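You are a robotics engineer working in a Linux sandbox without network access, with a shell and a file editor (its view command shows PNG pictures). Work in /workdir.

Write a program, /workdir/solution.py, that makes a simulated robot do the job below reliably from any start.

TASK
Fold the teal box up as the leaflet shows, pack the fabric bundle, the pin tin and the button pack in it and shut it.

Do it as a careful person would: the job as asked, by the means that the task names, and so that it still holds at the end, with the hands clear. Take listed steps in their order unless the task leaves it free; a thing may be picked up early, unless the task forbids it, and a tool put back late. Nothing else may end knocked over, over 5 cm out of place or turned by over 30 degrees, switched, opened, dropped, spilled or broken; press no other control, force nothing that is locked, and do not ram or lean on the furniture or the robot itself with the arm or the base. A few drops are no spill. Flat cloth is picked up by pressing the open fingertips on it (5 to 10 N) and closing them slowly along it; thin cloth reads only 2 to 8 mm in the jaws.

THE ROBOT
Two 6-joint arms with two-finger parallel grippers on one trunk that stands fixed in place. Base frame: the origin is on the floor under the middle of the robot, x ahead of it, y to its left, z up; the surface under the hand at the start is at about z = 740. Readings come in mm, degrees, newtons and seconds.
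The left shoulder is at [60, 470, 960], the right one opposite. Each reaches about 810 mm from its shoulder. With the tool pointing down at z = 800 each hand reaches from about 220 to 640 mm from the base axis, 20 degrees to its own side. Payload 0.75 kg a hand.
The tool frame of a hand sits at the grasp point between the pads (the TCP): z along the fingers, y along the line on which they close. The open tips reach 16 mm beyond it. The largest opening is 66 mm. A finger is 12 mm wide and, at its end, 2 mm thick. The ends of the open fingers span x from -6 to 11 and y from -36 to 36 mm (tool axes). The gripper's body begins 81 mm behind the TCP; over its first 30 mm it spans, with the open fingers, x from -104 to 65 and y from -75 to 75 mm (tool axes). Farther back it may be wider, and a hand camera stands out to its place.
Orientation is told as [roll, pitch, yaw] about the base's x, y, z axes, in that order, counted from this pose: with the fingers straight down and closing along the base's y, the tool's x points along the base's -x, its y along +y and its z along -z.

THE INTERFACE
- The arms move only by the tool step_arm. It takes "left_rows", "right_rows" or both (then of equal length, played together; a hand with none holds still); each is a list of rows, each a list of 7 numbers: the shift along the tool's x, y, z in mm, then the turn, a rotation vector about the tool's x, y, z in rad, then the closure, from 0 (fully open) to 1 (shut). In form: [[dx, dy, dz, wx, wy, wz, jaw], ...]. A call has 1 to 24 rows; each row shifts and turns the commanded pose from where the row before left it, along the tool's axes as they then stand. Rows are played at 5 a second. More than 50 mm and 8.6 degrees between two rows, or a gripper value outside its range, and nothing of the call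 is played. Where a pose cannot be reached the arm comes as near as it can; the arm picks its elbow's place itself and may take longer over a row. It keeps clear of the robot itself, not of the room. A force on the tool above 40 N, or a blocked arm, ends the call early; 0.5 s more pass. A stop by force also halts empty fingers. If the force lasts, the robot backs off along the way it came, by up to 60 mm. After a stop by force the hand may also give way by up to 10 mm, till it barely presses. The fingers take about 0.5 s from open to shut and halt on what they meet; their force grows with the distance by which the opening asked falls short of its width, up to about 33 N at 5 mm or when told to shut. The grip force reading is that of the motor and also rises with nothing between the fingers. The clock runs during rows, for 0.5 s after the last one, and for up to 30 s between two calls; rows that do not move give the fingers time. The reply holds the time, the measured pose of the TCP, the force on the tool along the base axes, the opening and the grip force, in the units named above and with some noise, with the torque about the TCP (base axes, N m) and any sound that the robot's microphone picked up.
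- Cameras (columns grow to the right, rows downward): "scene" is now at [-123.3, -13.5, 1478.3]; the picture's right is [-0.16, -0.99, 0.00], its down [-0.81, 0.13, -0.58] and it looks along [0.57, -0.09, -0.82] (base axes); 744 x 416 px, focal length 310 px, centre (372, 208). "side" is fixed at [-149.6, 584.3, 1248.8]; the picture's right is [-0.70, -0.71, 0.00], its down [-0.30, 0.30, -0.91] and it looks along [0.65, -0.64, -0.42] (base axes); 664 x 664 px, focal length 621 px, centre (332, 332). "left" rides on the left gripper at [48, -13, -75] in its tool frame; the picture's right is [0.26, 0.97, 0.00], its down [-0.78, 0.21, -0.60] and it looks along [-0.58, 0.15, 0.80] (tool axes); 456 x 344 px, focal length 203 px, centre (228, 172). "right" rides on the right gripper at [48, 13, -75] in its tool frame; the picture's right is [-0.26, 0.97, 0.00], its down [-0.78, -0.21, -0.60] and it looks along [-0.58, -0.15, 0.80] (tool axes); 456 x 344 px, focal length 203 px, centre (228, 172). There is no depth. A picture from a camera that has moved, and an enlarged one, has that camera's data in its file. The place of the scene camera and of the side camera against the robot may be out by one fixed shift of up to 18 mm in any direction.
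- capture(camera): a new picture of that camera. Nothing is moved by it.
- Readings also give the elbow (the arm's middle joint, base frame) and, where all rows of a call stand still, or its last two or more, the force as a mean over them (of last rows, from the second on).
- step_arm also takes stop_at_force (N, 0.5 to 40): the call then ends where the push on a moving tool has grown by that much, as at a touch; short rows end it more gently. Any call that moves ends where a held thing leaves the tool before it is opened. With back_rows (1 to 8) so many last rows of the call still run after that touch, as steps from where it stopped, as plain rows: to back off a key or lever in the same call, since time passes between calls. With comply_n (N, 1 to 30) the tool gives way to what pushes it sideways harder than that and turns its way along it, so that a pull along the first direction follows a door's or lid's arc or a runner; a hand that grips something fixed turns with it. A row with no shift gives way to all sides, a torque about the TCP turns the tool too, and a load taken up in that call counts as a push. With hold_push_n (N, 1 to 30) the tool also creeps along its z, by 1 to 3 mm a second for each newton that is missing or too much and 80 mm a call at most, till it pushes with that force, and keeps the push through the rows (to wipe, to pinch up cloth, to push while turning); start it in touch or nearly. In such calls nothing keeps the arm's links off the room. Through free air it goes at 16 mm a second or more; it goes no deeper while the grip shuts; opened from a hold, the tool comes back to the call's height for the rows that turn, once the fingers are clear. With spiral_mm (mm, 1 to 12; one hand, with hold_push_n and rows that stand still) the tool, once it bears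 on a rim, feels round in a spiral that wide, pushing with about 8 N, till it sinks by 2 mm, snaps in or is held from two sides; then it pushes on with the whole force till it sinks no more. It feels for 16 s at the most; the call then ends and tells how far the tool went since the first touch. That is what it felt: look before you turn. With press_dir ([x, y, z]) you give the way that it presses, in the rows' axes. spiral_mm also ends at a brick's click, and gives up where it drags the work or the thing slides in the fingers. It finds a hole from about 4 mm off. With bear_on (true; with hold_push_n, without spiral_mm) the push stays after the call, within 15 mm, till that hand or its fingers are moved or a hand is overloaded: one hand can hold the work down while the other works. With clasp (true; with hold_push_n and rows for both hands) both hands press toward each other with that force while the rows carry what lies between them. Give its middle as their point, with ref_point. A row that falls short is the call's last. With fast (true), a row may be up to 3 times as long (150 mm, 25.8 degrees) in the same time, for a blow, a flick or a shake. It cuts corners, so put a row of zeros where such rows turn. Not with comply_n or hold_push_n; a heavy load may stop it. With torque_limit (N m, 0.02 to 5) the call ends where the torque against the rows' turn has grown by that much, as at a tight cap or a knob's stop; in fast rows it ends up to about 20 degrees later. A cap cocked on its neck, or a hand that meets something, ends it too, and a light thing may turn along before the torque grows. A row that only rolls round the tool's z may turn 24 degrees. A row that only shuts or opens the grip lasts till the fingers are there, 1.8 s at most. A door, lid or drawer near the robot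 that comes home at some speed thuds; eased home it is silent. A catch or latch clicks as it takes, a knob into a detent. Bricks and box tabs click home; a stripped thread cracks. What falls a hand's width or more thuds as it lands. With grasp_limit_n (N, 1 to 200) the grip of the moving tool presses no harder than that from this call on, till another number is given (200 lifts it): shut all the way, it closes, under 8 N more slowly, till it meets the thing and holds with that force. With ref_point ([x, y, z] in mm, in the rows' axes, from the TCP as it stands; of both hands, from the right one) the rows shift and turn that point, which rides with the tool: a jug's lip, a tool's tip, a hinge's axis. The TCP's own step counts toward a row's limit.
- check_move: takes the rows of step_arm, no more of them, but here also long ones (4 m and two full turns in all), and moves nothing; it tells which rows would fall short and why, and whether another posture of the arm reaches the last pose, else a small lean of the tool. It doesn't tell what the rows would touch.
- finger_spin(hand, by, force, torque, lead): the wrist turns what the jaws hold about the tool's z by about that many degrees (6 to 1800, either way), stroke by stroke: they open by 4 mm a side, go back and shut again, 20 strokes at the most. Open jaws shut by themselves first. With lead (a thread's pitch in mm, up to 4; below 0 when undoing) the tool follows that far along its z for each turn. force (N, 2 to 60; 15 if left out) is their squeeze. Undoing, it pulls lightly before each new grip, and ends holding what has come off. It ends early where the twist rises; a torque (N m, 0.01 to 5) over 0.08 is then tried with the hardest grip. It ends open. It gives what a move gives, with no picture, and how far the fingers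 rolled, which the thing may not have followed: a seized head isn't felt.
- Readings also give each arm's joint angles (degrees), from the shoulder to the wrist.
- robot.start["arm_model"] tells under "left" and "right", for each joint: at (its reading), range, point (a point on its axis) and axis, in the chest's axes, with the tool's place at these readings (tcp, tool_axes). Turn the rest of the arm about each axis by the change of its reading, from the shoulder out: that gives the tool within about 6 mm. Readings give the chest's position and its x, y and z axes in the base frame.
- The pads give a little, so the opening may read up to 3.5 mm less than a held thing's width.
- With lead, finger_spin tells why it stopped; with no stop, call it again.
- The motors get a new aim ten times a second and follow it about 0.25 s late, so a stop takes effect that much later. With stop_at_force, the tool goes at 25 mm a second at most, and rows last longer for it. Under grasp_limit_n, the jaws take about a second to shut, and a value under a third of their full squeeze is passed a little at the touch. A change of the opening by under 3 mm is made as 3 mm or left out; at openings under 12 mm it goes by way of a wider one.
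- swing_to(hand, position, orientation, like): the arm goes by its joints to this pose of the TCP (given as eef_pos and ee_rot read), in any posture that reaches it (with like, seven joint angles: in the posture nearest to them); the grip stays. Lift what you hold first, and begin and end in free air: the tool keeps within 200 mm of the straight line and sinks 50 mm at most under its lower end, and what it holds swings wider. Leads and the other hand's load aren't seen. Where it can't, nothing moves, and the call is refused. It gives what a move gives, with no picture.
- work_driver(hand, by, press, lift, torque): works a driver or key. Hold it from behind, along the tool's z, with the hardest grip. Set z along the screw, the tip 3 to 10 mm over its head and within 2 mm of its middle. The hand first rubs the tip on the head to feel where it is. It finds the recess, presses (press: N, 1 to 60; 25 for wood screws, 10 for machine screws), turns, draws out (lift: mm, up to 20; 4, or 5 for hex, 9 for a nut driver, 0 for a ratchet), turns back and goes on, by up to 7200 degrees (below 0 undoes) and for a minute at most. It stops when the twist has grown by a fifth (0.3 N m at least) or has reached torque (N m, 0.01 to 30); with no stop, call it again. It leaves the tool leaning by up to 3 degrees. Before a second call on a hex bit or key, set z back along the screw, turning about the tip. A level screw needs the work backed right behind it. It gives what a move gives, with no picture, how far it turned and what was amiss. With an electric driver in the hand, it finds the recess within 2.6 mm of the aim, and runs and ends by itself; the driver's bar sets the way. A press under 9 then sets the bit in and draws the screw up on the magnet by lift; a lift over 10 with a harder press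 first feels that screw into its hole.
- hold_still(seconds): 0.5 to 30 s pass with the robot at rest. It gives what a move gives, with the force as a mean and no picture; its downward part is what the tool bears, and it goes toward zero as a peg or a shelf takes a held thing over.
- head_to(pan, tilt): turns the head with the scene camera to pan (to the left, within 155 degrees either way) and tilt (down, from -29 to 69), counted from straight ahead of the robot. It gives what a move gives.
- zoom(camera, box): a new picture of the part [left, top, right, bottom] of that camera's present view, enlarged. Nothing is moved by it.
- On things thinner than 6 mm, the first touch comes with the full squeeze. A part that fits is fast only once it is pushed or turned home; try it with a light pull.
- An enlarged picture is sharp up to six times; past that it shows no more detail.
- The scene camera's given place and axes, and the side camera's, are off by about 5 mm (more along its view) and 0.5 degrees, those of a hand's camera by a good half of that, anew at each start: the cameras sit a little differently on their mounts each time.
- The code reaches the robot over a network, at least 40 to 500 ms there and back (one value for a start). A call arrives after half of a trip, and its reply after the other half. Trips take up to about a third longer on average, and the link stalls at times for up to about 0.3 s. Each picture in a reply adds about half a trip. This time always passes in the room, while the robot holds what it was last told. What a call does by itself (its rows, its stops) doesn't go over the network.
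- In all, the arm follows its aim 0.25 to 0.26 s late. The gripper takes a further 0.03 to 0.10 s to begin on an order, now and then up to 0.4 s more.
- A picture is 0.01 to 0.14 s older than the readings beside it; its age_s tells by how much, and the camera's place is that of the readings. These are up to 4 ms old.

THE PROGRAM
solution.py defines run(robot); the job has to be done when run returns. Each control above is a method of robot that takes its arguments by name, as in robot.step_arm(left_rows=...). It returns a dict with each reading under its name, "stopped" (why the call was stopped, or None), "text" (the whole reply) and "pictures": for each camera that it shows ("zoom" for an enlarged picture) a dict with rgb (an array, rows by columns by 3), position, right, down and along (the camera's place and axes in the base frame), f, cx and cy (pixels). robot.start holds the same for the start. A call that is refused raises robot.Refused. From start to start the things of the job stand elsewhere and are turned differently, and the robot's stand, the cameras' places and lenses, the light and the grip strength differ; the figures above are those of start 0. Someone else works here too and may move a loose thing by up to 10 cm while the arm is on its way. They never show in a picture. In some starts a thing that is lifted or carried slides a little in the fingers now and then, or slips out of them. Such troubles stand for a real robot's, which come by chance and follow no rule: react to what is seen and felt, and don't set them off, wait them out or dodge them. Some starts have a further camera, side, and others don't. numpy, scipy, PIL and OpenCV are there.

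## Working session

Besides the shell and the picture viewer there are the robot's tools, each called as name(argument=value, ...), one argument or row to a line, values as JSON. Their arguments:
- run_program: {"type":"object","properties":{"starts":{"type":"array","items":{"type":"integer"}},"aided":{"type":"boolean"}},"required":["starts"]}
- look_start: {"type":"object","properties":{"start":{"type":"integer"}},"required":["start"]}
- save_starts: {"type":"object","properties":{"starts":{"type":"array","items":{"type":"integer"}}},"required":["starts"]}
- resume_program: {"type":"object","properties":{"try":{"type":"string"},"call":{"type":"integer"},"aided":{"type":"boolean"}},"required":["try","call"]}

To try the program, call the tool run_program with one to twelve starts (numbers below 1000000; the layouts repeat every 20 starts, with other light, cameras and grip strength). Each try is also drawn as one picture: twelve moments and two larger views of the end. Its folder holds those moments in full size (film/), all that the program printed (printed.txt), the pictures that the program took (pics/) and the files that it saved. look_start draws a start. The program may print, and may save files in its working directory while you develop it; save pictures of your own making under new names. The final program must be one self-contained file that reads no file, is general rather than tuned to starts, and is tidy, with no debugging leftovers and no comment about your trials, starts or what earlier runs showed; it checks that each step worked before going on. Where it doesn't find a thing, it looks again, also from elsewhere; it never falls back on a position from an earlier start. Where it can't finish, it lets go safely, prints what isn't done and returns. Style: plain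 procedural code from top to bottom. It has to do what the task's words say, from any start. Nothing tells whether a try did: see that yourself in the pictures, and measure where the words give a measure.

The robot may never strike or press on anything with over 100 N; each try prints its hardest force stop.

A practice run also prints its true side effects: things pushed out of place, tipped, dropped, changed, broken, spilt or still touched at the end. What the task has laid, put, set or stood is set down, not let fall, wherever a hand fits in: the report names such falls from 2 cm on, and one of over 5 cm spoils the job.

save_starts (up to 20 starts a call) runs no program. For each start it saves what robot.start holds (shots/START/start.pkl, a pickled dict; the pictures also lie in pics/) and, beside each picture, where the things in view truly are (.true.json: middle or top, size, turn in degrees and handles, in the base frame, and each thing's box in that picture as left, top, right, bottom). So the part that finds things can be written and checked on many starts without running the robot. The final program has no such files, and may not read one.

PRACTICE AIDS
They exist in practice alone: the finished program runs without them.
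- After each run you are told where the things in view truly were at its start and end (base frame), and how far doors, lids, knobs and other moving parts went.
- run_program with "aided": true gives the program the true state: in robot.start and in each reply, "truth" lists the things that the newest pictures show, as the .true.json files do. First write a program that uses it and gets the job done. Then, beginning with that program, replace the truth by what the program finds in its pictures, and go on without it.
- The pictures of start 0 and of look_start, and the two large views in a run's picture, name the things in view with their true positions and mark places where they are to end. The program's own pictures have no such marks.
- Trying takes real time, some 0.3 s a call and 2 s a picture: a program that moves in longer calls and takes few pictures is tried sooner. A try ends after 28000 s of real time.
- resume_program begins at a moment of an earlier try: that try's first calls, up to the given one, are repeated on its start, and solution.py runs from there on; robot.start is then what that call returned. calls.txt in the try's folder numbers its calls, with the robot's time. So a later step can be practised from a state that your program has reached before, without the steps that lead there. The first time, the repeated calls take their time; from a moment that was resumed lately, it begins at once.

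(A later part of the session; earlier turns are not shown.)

```bash
cd /workdir; cat dev/base.py
```

```text
import numpy as np
import cv2
from scipy import ndimage
from scipy.optimize import least_squares
from scipy.spatial.transform import Rotation

HANDS = ("left", "right")
TABLE = 740.0
DOWN = np.diag([-1.0, 1.0, -1.0])

robot = None
state = {}


class Trouble(Exception):
    pass


# ---------------------------------------------------------------- small geometry

def turn(v):
    return cv2.Rodrigues(np.asarray(v, float))[0]


def turn_of(R):
    return Rotation.from_matrix(R).as_rotvec()


def rx(a):
    c, s = np.cos(a), np.sin(a)
    return np.array([[1, 0, 0], [0, c, -s], [0, s, c]])


def ry(a):
    c, s = np.cos(a), np.sin(a)
    return np.array([[c, 0, s], [0, 1, 0], [-s, 0, c]])


def rz(a):
    c, s = np.cos(a), np.sin(a)
    return np.array([[c, -s, 0], [s, c, 0], [0, 0, 1]])


def unit(v):
    v = np.asarray(v, float)
    return v / np.linalg.norm(v)


def wrap(a):
    return (a + np.pi) % (2 * np.pi) - np.pi


def sind(a):
    return np.sin(np.radians(a))


def cosd(a):
    return np.cos(np.radians(a))


# ---------------------------------------------------------------- arm model

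SHOULDER = {"left": np.array([60.0, 470.0, 960.0]), "right": np.array([60.0, -470.0, 960.0])}
UPPER_ARM = np.array([59.55, 0.0, 300.0])
FOREARM = 300.0
HAND = 199.7
FLANGE = np.array([[0, 0, 1.0], [0, 1, 0], [-1, 0, 0]])
TIP = np.array([3.0, 0.0, 16.0])
OPENING = 66.0
STIFFNESS = np.array([43, 265, 227, 10.4, 37, 10.4])
LIMITS = np.radians([[-175, -104, 2, -175, -105, -175], [175, 70, 178, 175, 126, 175]])


def chain(hand, q):
    """Elbow, wrist, TCP and tool axes for the joint angles q."""
    upper = rz(q[0]) @ ry(q[1])
    elbow = SHOULDER[hand] + upper @ UPPER_ARM
    fore = upper @ ry(q[2] - np.pi / 2)
    wrist = elbow + FOREARM * fore[:, 0]
    R = fore @ rx(q[3]) @ ry(q[4]) @ rx(q[5]) @ FLANGE
    return elbow, wrist, wrist + HAND * R[:, 2], R


def push_lead(hand, q, push):
    """How far the aim must lead each joint for the fingertips to push with a force and a torque (N, N mm)."""
    elbow, wrist, p, R = chain(hand, q)
    p = p + R @ TIP
    across = rz(q[0])[:, 1]
    fore = unit(wrist - elbow)
    joints = [(SHOULDER[hand], [0, 0, 1]), (SHOULDER[hand], across), (elbow, across), (wrist, fore),
              (wrist, turn(fore * q[3]) @ across), (wrist, R[:, 2])]
    return np.array([(np.cross(p - at, push[:3]) + push[3:]) @ axis for at, axis in joints]) / 1000 / STIFFNESS


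def joints_for(hand, p, R, like):
    """Joint angles of a TCP pose, in the wrist posture nearest to `like`; None if out of reach."""
    w = p - HAND * R[:, 2] - SHOULDER[hand]
    out = np.hypot(w[0], w[1])
    d = np.hypot(out, w[2])
    a = np.linalg.norm(UPPER_ARM)
    if d > a + FOREARM - 0.01:
        return None
    q0 = np.arctan2(w[1], w[0])
    rise = np.arctan2(w[2], out)
    q1 = np.pi / 2 - rise - np.arccos((a * a + d * d - FOREARM ** 2) / (2 * a * d)) - np.arctan2(UPPER_ARM[0], UPPER_ARM[2])
    dip = np.arccos((FOREARM ** 2 + d * d - a * a) / (2 * FOREARM * d)) - rise
    M = (rz(q0) @ ry(dip)).T @ R @ FLANGE.T
    wrist = np.array([np.arctan2(M[1, 0], -M[2, 0]), np.arccos(np.clip(M[0, 0], -1, 1)), np.arctan2(M[0, 1], M[0, 2])])
    both = [like[3:] + wrap(w - like[3:]) for w in (wrist, wrist * [1, -1, 1] + [np.pi, 0, np.pi])]
    return np.r_[q0, q1, dip - q1 + np.pi / 2, min(both, key=lambda w: np.abs(w - like[3:]).sum())]


def read_pose(hand, reply):
    R = Rotation.from_euler("xyz", reply[hand + "_ee_rot"], degrees=True).as_matrix() @ DOWN
    return np.array(reply[hand + "_eef_pos"], float), R


def read_joints(hand, reply):
    mirror = [-1, 1, 1, 1, 1, 1] if hand == "left" else [1, 1, 1, 1, 1, 1]
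    told = np.radians(np.array(reply[hand + "_joint angles"])[[0, 1, 3, 4, 5, 6]]) * mirror
    if hand == "left":
        told[[3, 5]] *= -1
    q = joints_for(hand, *read_pose(hand, reply), told)
    return told if q is None or abs(told[4]) < 0.1 else q


def tip_pose(hand, q):
    """Where the point between the fingertips truly is at the read joint angles q."""
    arm = state[hand]
    _, _, p, R = chain(hand, q + arm["offset"])
    return p + arm["shift"] + R @ TIP, R


def tip_joints(hand, p, R, like):
    arm = state[hand]
    q = joints_for(hand, p - arm["shift"] - R @ TIP, R, like + arm["offset"])
    return None if q is None else q - arm["offset"]


def tip(hand):
    return tip_pose(hand, state[hand]["q"])


def joint_load(hand, q):
    """Share of its usual gravity load that each joint bears; friction grows with it."""
    elbow, wrist, p, _ = chain(hand, q)
    out = np.array([np.cos(q[0]), np.sin(q[0]), 0])
    e, w, g = ((x - SHOULDER[hand]) @ out for x in (elbow, wrist, (wrist + p) / 2))
    shoulder = (0.85 * e + 0.45 * w + 0.9 * g) / 815
    bend = (0.45 * (w - e) + 0.9 * (g - e)) / 365
    return np.array([1, 0.25 + 0.75 * shoulder, 0.25 + 0.75 * bend, 1, 1, 1])


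# ---------------------------------------------------------------- moving

def begin(the_robot):
    global robot
    robot = the_robot
    state["reply"] = robot.start
    for hand in HANDS:
        q = read_joints(hand, robot.start)
        state[hand] = dict(q=q, goal=q, aim=read_pose(hand, robot.start), way=np.zeros(6), trim=np.zeros(6), gap=OPENING, push=np.zeros(6),
                           lag=np.radians([[0.18, 0.8, 0.55, 0.0, 0.48, 0.3], [-0.18, -1.3, -0.85, -0.5, -0.48, 0.0]]),
                           offset=np.zeros(6), shift=np.zeros(3), mount=np.zeros(6))


def note(reply):
    state["reply"] = reply
    for hand in HANDS:
        state[hand]["q"] = read_joints(hand, reply)


def joint_lead(hand, q, way):
    """How far the aim must lead each joint to overcome its friction."""
    lag = state[hand]["lag"]
    return (lag.mean(0) + way * (lag[0] - lag[1]) / 2) * joint_load(hand, q)


def row_to(hand, q, gap, push):
    """The row that takes the aim to where the joints come to stand at q."""
    arm = state[hand]
    way = np.clip(arm["way"] + (q - arm["goal"]) / np.radians([0.1, 0.15, 0.25, 0.3, 0.3, 0.3]), -1, 1)
    arm["trim"] = arm["trim"] * np.clip(1 - np.abs(way - arm["way"]), 0, 1) * np.exp(-np.abs(q - arm["goal"]) / 0.2)
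    arm.update(way=way, goal=q, gap=gap, push=push)
    _, _, p, R = chain(hand, q + joint_lead(hand, q, way) + push_lead(hand, q, push) + arm["trim"])
    p0, R0 = arm["aim"]
    arm["aim"] = (p, R)
    return np.r_[R0.T @ (p - p0), turn_of(R0.T @ R), np.clip(1 - gap / OPENING, 0, 1)]


def split_row(row, n):
    step = turn(row[3:6] / n)
    rows, shift = [], row[:3] / n
    for _ in range(n):
        rows.append([float(x) for x in np.r_[shift, row[3:6] / n, row[6]]])
        shift = step.T @ shift
    return rows


def take_up(hand):
    """After a call that ended early: goes on from where the hand stands."""
    state[hand].update(goal=state[hand]["q"], aim=read_pose(hand, state["reply"]), way=np.zeros(6), trim=np.zeros(6), push=np.zeros(6))


def play(tracks, **options):
    """Plays lists of (joint angles, finger gap), of equal length for both hands."""
    rows = {hand: [] for hand in tracks}
    for points in zip(*tracks.values()):
        long = [row_to(hand, *point) for hand, point in zip(tracks, points)]
        n = max(1 + int(max(np.linalg.norm(r[:3]) / 49, np.linalg.norm(r[3:6]) / 0.148)) for r in long)
        for hand, row in zip(tracks, long):
            rows[hand] += split_row(row, n)
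    count = len(next(iter(rows.values())))
    for k in range(0, count, 24):
        note(robot.step_arm(**{hand + "_rows": rows[hand][k:k + 24] for hand in rows}, **options))
        short = [key + str(value) for key, value in state["reply"].items() if "out of reach" in key]
        if state["reply"]["stopped"] or short:
            for hand in tracks:
                take_up(hand)
            return state["reply"]["stopped"] or short[0]
    return None


def goal(hand):
    return (*tip_pose(hand, state[hand]["goal"]), state[hand]["gap"], state[hand]["push"])


def lay_out(paths, speed, swivel):
    """Joint tracks along straight lines through the stations (tip point, tool axes, finger gap)."""
    last = {hand: goal(hand) for hand in paths}
    q = {hand: state[hand]["goal"] for hand in paths}
    tracks = {hand: [] for hand in paths}
    for k in range(max(map(len, paths.values()))):
        ends = {hand: path[min(k, len(path) - 1)] for hand, path in paths.items()}
        ends = {hand: (*end[:3], np.concatenate([*end[3:], np.zeros(6)])[:6]) for hand, end in ends.items()}
        twist = {hand: turn_of(last[hand][1].T @ ends[hand][1]) for hand in paths}
        n = max(1 + int(max(np.linalg.norm(ends[h][0] - last[h][0]) / speed, np.linalg.norm(twist[h]) / np.radians(swivel),
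                            np.linalg.norm((ends[h][3] - last[h][3])[:3]) / 4)) for h in paths)
        for hand in paths:
            (p0, R0, g0, f0), (p1, _, g1, f1) = last[hand], ends[hand]
            for s in np.arange(1, n + 1) / n:
                q[hand] = tip_joints(hand, p0 + s * (p1 - p0), R0 @ turn(s * twist[hand]), q[hand])
                if q[hand] is None or (q[hand] < LIMITS[0]).any() or (q[hand] > LIMITS[1]).any():
                    raise Trouble(f"the {hand} hand can't reach {np.round(p1)}")
                tracks[hand].append((q[hand], g0 + s * (g1 - g0), f0 + s * (f1 - f0)))
        last = ends
    return tracks


def learn_friction(hand):
    arm = state[hand]
    aim = joints_for(hand, *arm["aim"], arm["q"])
    if aim is None:
        return
    seen = (aim - arm["q"]) / joint_load(hand, arm["q"])
    for j in range(6):
        if abs(arm["way"][j]) == 1:
            side = int(arm["way"][j] < 0)
            arm["lag"][side, j] += 0.3 * np.clip(seen[j] - arm["lag"][side, j], -0.012, 0.012)


def settle(hands, within=1.0, tries=4):
    """Corrects the aim in free air until the fingertips stand where they should."""
    for _ in range(tries):
        tracks = {}
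        for hand in hands:
            arm = state[hand]
            if np.linalg.norm(tip(hand)[0] - goal(hand)[0]) <= within:
                continue
            miss = arm["goal"] - arm["q"]
            acts = np.abs(miss) > np.radians([0.04, 0.04, 0.06, 0.12, 0.12, 0.5])
            same = miss * arm["way"] > 0
            before = joint_lead(hand, arm["goal"], arm["way"])
            arm["way"] = np.where(acts, np.sign(miss), arm["way"])
            change = joint_lead(hand, arm["goal"], arm["way"]) - before
            arm["trim"] = np.where(acts, np.where(same, arm["trim"] + miss - change, -0.12 * change), arm["trim"])
            tracks[hand] = [(arm["goal"], arm["gap"], arm["push"])] * 2
        if not tracks:
            return
        play(tracks)


def posture(hand, p, R):
    """The usual joint angles for a pose of the fingertips; None if there are none."""
    q = tip_joints(hand, p, R, np.radians([0, 0, 0, 0, 60, 0]))
    if q is not None and q[4] < 0 and abs(q[3]) > np.pi / 3:
        q = tip_joints(hand, p, R, q * [1, 1, 1, 1, -1, 1] + [0, 0, 0, np.pi, 0, np.pi])
    if q is not None:
        q = wrap(q)
    return None if q is None or (q < LIMITS[0]).any() or (q > LIMITS[1]).any() else q


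def lay_out_by_joints(paths, speed):
    """Joint tracks that go from station to station with all joints turning evenly."""
    last = {hand: (state[hand]["goal"], state[hand]["gap"]) for hand in paths}
    tracks = {hand: [] for hand in paths}
    for k in range(max(map(len, paths.values()))):
        ends = {}
        for hand, path in paths.items():
            p, R, gap = path[min(k, len(path) - 1)][:3]
            ends[hand] = (posture(hand, p, R), gap)
            if ends[hand][0] is None:
                raise Trouble(f"the {hand} hand can't reach {np.round(p)}")
        n = max(1 + int(max(np.linalg.norm(tip_pose(h, ends[h][0])[0] - tip_pose(h, last[h][0])[0]) / speed,
                            np.abs(ends[h][0] - last[h][0]).max() / 0.14)) for h in paths)
        for hand in paths:
            (q0, g0), (q1, g1) = last[hand], ends[hand]
            tracks[hand] += [(q0 + s * (q1 - q0), g0 + s * (g1 - g0), np.zeros(6)) for s in np.arange(1, n + 1) / n]
        last = ends
    return tracks


def move(speed=35, swivel=7, within=None, swing=False, **paths):
    options = {k: paths.pop(k) for k in list(paths) if k not in HANDS}
    paths = {hand: path if isinstance(path, list) else [path] for hand, path in paths.items()}
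    tracks = lay_out_by_joints(paths, speed) if swing else lay_out(paths, speed, swivel)
    if within:
        for track in tracks.values():
            track.append(track[-1])
    stopped = play(tracks, **options)
    if stopped:
        raise Trouble(stopped)
    if within:
        for hand in paths:
            learn_friction(hand)
        settle(list(paths), within)


def axes(along, across):
    """Tool axes with the fingers along `along` and closing as nearly as can be along `across`."""
    z = unit(along)
    y = unit(np.asarray(across, float) - z * (z @ across))
    return np.array([np.cross(y, z), y, z]).T



def leaning(hand, p, lean, roll=0):
    """Tool axes at p whose top leans toward the hand's own shoulder, rolled about the fingers."""
    heading = np.arctan2(*(p - SHOULDER[hand])[1::-1])
    return rz(heading) @ ry(np.radians(-lean)) @ DOWN @ rz(np.radians(roll))


def wrist_reach(hand, p, R):
    return np.linalg.norm(p - (HAND + TIP[2]) * R[:, 2] - SHOULDER[hand])


def felt_force(hand):
    """The force at the fingertips that explains best why the joints fall short of their goal."""
    arm = state[hand]
    leads = np.array([push_lead(hand, arm["goal"], f) for f in np.eye(6)[:3]]).T
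    return np.r_[np.linalg.lstsq(leads, arm["goal"] - arm["q"], rcond=None)[0], 0, 0, 0]
```

```bash
cd /workdir; cat dev/track.py dev/fold.py dev/dbg.py dev/e16.py
```

```text
# ---------------------------------------------------------------- the box as it is being folded

def mirrored(half):
    return half + [(-x, y) for x, y in reversed(half)]


# name: (panel it hangs on, a point of its crease, the way from the crease into the panel, outline), all on the flat blank
PANELS = {
    "floor": (None, None, None, mirrored([(81.5, -86.6), (81.5, 86.5)])),
    "front": ("floor", (0, -86.6), (0, -1), mirrored([(83, -137.8), (83, -86.6)])),
    "top": ("front", (0, -137.8), (0, -1), mirrored([(78.6, -144.4), (78.6, -137.8)])),
    "inner": ("top", (0, -144.4), (0, -1), mirrored([(75.7, -193), (78.3, -144.4)])),
    "back": ("floor", (0, 86.5), (0, 1), mirrored([(81.5, 86.5), (81.5, 137.4)])),
    "lid": ("back", (0, 137.4), (0, 1), mirrored([(77.2, 137.4), (77.2, 300.8)])),
    "flap": ("lid", (0, 300.8), (0, 1), mirrored([(72.3, 300.8), (60.7, 343.8)])),
}
for sign, where in ((1, "near"), (-1, "far")):
    for name, parent, crease, way, corners in (
            ("side", "floor", (81.5, 0), (1, 0), [(81.5, -84), (132.5, -84), (132.5, 84), (81.5, 84)]),
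            ("front ear", where + " side", (0, -83.2), (0, -1), [(85, -84), (85, -143), (120.3, -143), (130.3, -123), (130.3, -84)]),
            ("back ear", where + " side", (0, 83.2), (0, 1), [(85, 84), (130.3, 84), (130.3, 121.4), (120.3, 141.7), (85, 141.7)]),
            ("wing", "lid", (77.2, 0), (1, 0), [(77.2, 143.6), (91.8, 149), (111.8, 175), (120, 191.6), (120, 277.4), (77.2, 293.8)])):
        PANELS[f"{where} {name}"] = (parent, (sign * crease[0], crease[1]), (sign * way[0], way[1]), [(sign * x, y) for x, y in corners])


def panel_frame(name, angles):
    """Turn and shift that carry points of the flat blank to where the panel is, in the box's frame."""
    parent, crease, way, _ = PANELS[name]
    if parent is None:
        return np.eye(3), np.zeros(3)
    R, shift = panel_frame(parent, angles)
    crease = np.r_[crease, CARD / 2]
    fold = turn(np.radians(angles.get(name, 0.0)) * np.array([way[1], -way[0], 0]))
    return R @ fold, shift + R @ (crease - fold @ crease)


def on_panel(name, angles, point):
    R, shift = panel_frame(name, angles)
    return np.asarray(point, float) @ R.T + shift

# ---------------------------------------------------------------- folding

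SIDES = {1: "near", -1: "far"}
ENDS = {-1: "front", 1: "back"}
SIDE_HINGE = 81.5
WALL = 51.0
HOLD = 24.0


def on_box(*p):
    return state["box"][0] + state["box"][1] @ np.array(p, float)


def along_box(*v):
    return state["box"][1] @ np.array(v, float)


def tool_on_box(lean_x, lean_y, across):
    """Tool axes whose top leans toward the box's +x and +y by these angles; the fingers close along `across`."""
    return axes(along_box(-np.tan(np.radians(lean_x)), -np.tan(np.radians(lean_y)), -1), along_box(*across))


def lifted(station, by):
    return (station[0] + [0, 0, by], *station[1:3])


def hold_station(hand, x, y, lean=28, roll=0, gap=30):
    p = on_box(x, y, CARD)
    return p + [0, 0, 5 * sind(lean)], leaning(hand, p, lean, roll), gap


def hold_down(hand, station, force=HOLD):
    move(**{hand: [station, (*station, np.array([0, 0, -force]))]}, speed=8)


def let_up(hand, by=80):
    p, R = tip(hand)
    move(**{hand: [(p, R, state[hand]["gap"]), (p + [0, 0, by], R, state[hand]["gap"])]}, speed=25)


def press_on(hand, most=14, within=1.5, tries=4):
    """Adds force until the fingertips reach their goal against a crease; False if they don't."""
    for _ in range(tries):
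        if np.linalg.norm(tip(hand)[0] - goal(hand)[0]) < within:
            return True
        force = state[hand]["push"] + 0.9 * felt_force(hand)
        move(**{hand: [(*goal(hand)[:3], force * min(1, most / np.linalg.norm(force)))] * 2})
    return np.linalg.norm(tip(hand)[0] - goal(hand)[0]) < 2 * within


def finger_at(point, R, gap, outward, depth=0):
    """The station that has the inner face of the finger on the `outward` side at `point`, `depth` above its end."""
    side = np.sign(R[:, 1] @ outward)
    return point - side * R[:, 1] * (gap / 2 + 0.07 * depth) + depth * R[:, 2], R, gap


def facing(hand, p, R):
    """Of R and R rolled by half a turn, the one that keeps the wrist nearer to its middle."""
    both = [R, R @ rz(np.pi)]
    postures = [posture(hand, p, R) for R in both]
    return both[int(np.argmin([9 if q is None else abs(q[5]) for q in postures]))]


def pin_station(hand, x, y, lean_x, lean_y, across=None, z=CARD):
    return on_box(x, y, z + 1.5), tool_on_box(lean_x, lean_y, across or (1 if hand == "left" else -1, 0, 0)), 6


def side_station(hand, side, angle, y, lean_y):
    """The outer finger against the side wall when that stands at `angle`."""
    R = tool_on_box(side * 10, lean_y, (-1, 0, 0))
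    up = np.clip((angle - 70) / 20, 0, 1)
    point = on_box(*on_panel(SIDES[side] + " side", {SIDES[side] + " side": angle}, (side * (132.5 - 16 * up), y, 0)))
    push = along_box(-side * sind(max(angle, 60)), 0, cosd(max(angle, 60)))
    return (*finger_at(point, R, 30, along_box(side, 0, 0), 14 * (1 - up)), push)


def ear_station(hand, side, end, angle):
    """The outer finger low against an ear that is folded by `angle`."""
    ear = f"{SIDES[side]} {ENDS[end]} ear"
    R = tool_on_box(0 if end < 0 else 5, end * 22, (-1, 0, 0))
    point = on_box(*on_panel(ear, {SIDES[side] + " side": 86, ear: angle}, (side * 96, end * 125, 0)))
    point = point + along_box(0, end * 5 * min(angle / 20, 1), 0)
    return (*finger_at(point, R, 30, along_box(side, 0, 0)), along_box(-side * cosd(angle), -end * sind(angle), 0) * 0.5)


def fold_ear(hand, side, end):
    first = ear_station(hand, side, end, 0)
    wide = finger_at(on_box(side * 114, end * 124, 17), first[1], 54, along_box(side, 0, 0))
    move(**{hand: lifted(wide, 48)}, within=3)
    move(**{hand: [wide, first] + [ear_station(hand, side, end, a) for a in (25, 50, 75, 100, 120, 138)]}, speed=7)
    note(robot.hold_still(seconds=5))
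    move(**{hand: [ear_station(hand, side, end, a)[:3] for a in (105, 70)] + [lifted(ear_station(hand, side, end, 65), 60)]}, speed=15)
import pickle
np.set_printoptions(precision=1, suppress=True, linewidth=200)
CAL={13:{'right':([-0.82,0.11,0.07,3.3,3.66,-0.91],[14.62,-2.97,2.17],[-4.2,-1.8,0,0,0,0]),'left':([-0.22,0.08,-0.1,1.75,1.08,1.04],[0.87,-2.68,-1.63],[0.9,-2.3,-1.5,0,0,0])}}
def setcal(n):
    for h,(o,s,m) in CAL[n].items(): state[h].update(offset=np.radians(o),shift=np.array(s,float),mount=np.array(m,float))
def dproj(pic,P):
    d=np.array(P,float)-pic['position']; z=d@pic['along']
    return np.stack([pic['cx']+pic['f']*(d@pic['right'])/z,pic['cy']+pic['f']*(d@pic['down'])/z],-1)
TRUE={}
def snap(tag,P=None,half=130,cam='scene',names=None):
    P=state['box'][0] if P is None else P
    if cam in HANDS: r=robot.capture(camera=cam)
    else:
        if cam not in state.setdefault('dcam',{}):
            state['dcam'][cam]=robot.start['pictures'][cam] if cam in robot.start.get('pictures',{}) else robot.capture(camera=cam)['pictures'][cam]
        pic=state['dcam'][cam]; u,v=dproj(pic,P); H,W=pic['rgb'].shape[:2]
        s=half*pic['f']/np.linalg.norm(np.array(P)-pic['position'])
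        r=robot.zoom(camera=cam,box=[int(max(0,u-s*W/H)),int(max(0,v-s)),int(min(W,u+s*W/H)),int(min(H,v+s))])
    out=[]
    for t in r.get('truth',[]):
        TRUE[t['name']]=t
        if t['name']=='teal box': out.insert(0,f"box {t['centre']} y{t['yaw']} t{t['tilt']}")
        elif 'now' in t and abs(t['now'])>1: out.append(''.join(w[0] for w in t['name'].split()[2:]).upper()+f"={t['now']:.0f}")
    print(f"[{NC[0]}] {tag}:",*out)
    return r
def truebox():
    t=TRUE['teal box']; state['box']=(np.array([*t['centre'][:2],740.]),rz(np.radians(t['yaw'])))
def show(tag,*hs):
    c,B=state.get('box',(np.zeros(3),np.eye(3)))
    for h in hs or HANDS:
        p,R=tip(h); g=goal(h)
        print(f"[{NC[0]}] {tag} {h[0]} p={B.T@(p-c)} e={B.T@(p-g[0])} r={np.degrees(B.T@turn_of(R@g[1].T))} F={B.T@np.array(state['reply'][h+'_wrist_force'])} w={state['reply'][h+'_width']}/{state['reply'][h+'_grip_force']}", *[l for l in state['reply']['text'].split('\n') if 'sound' in l or 'click' in l or 'heard' in l])
NC=[0]
class Counting:
    def __init__(s,r): s.r=r; s.start=r.start; s.Refused=r.Refused
    def __getattr__(s,k):
        f=getattr(s.r,k)
        def g(**kw):
            o=f(**kw); NC[0]+=1; return o
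        return g
def checkpoint():
    pickle.dump({k:v for k,v in state.items() if k not in('outline',) and not k.startswith('_')},open(f'ck{NC[0]}.pkl','wb')); print('CHECKPOINT',NC[0])
def W(*p): return state['box'][0]+state['box'][1]@np.array(p,float)
def Dv(*p): return state['box'][1]@np.array(p,float)
def look(tag=''):
    snap(tag,half=200); truebox()
def sound(): print('   ',[l[-80:] for l in state['reply']['text'].split('\n') if any(w in l.lower() for w in('sound','click','hear','micro'))],[k for k in state['reply'] if not k.startswith(('left','right','chest','head','t','pic','stop'))])
def run(r):
    resume(r); look()
    def P(fw,wt,iw,rr=28): return W(*on_panel('inner',{'front':fw,'top':wt,'inner':iw},(0,-144.4-rr,0)))
    def f(p,lean,gap,finger=-1,F=(0,0)): return (*finger_at(p,tool_on_box(0,-lean,(0,-1,0)),gap,Dv(0,finger,0)),Dv(0,*F))
    move(left=lifted(goal("left"),70)); move(left=f(W(0,-204,90),24,50),swing=True); move(left=f(W(0,-204,8),24,50),within=1)
    move(left=f(W(0,-202,2),24,50,F=(0,-1)),speed=4)
    move(left=[f(W(0,-186,2),24,50),f(W(0,-174,10),24,50,F=(.5,.5)),f(P(10,25,10),24,50,F=(.5,.5))],speed=3)
    move(left=[f(P(30,20,10),24,50,F=(.5,.5)),f(P(60,20,10),24,50,F=(.7,0)),f(P(88,20,10),24,50,F=(.7,0))],speed=6); snap('up',half=200)
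    move(left=[f(P(60,20,10)+[0,0,10],24,50),f(W(0,-150,150),24,66),f(W(0,-170,135),24,66,1),f(W(0,-150,85),24,66,1)],speed=20); let_up('right',70); look('free')
    Rr=tool_on_box(0,20,(-1,0,0))
    for side in(-1,1):
        Rr=tool_on_box(6*(side<0),20,(-1,0,0))
        move(right=(W(side*86,30,75),Rr,50),within=2)
        move(right=[(W(side*86,30,28),Rr,50),(W(side*82,30,28),Rr,24),(W(side*79,30,28),Rr,0),(W(side*79,30,28),Rr,0,np.array([0,0,-8.*(side>0)]))],speed=10,grasp_limit_n=15); show('pinch','right'); snap('',half=200)
        if side<0: move(right=[(W(side*82,30,28),Rr,40),(W(side*82,30,75),Rr,40)])
    checkpoint()
    move(left=[f(P(70,12,5,36),24,66,1,F=(.5,0)),f(P(90,20,10,36),24,66,1,F=(1,0))],speed=5); show('90','left'); snap('',half=200)
    move(left=[f(P(90,40,15,36),22,66,1,F=(1,-.5)),f(P(90,60,20,36),18,66,1,F=(0,-1))],speed=4); show('over','left'); snap('',half=200)
    def g(wt,iw,lean,clear=3):
        p=P(90,wt,iw,38); y=(state['box'][1].T@(p-state['box'][0]))[1]
        return f(p,lean,(y+88+clear)/cosd(lean),1,F=(0,-1))
    move(left=[g(75,25,14,10),g(85,40,10)],speed=3); show('35','left'); snap('',half=200)
    move(left=[g(90,55,5),g(90,75,0,1)],speed=3); show('75','left'); snap('',half=200); sound()
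    R=tool_on_box(0,0,(0,-1,0))
    if abs(tip('left')[0][2]-goal('left')[0][2])<8:
        move(left=[(W(0,-83.3,14),R,0)]*3,grasp_limit_n=12); show('squeeze','left'); sound(); snap('',half=200)
    move(left=[(tip('left')[0],R,40),(W(0,-83.3,100),R,40)],grasp_limit_n=200); snap('rel',half=200)
    checkpoint()
```

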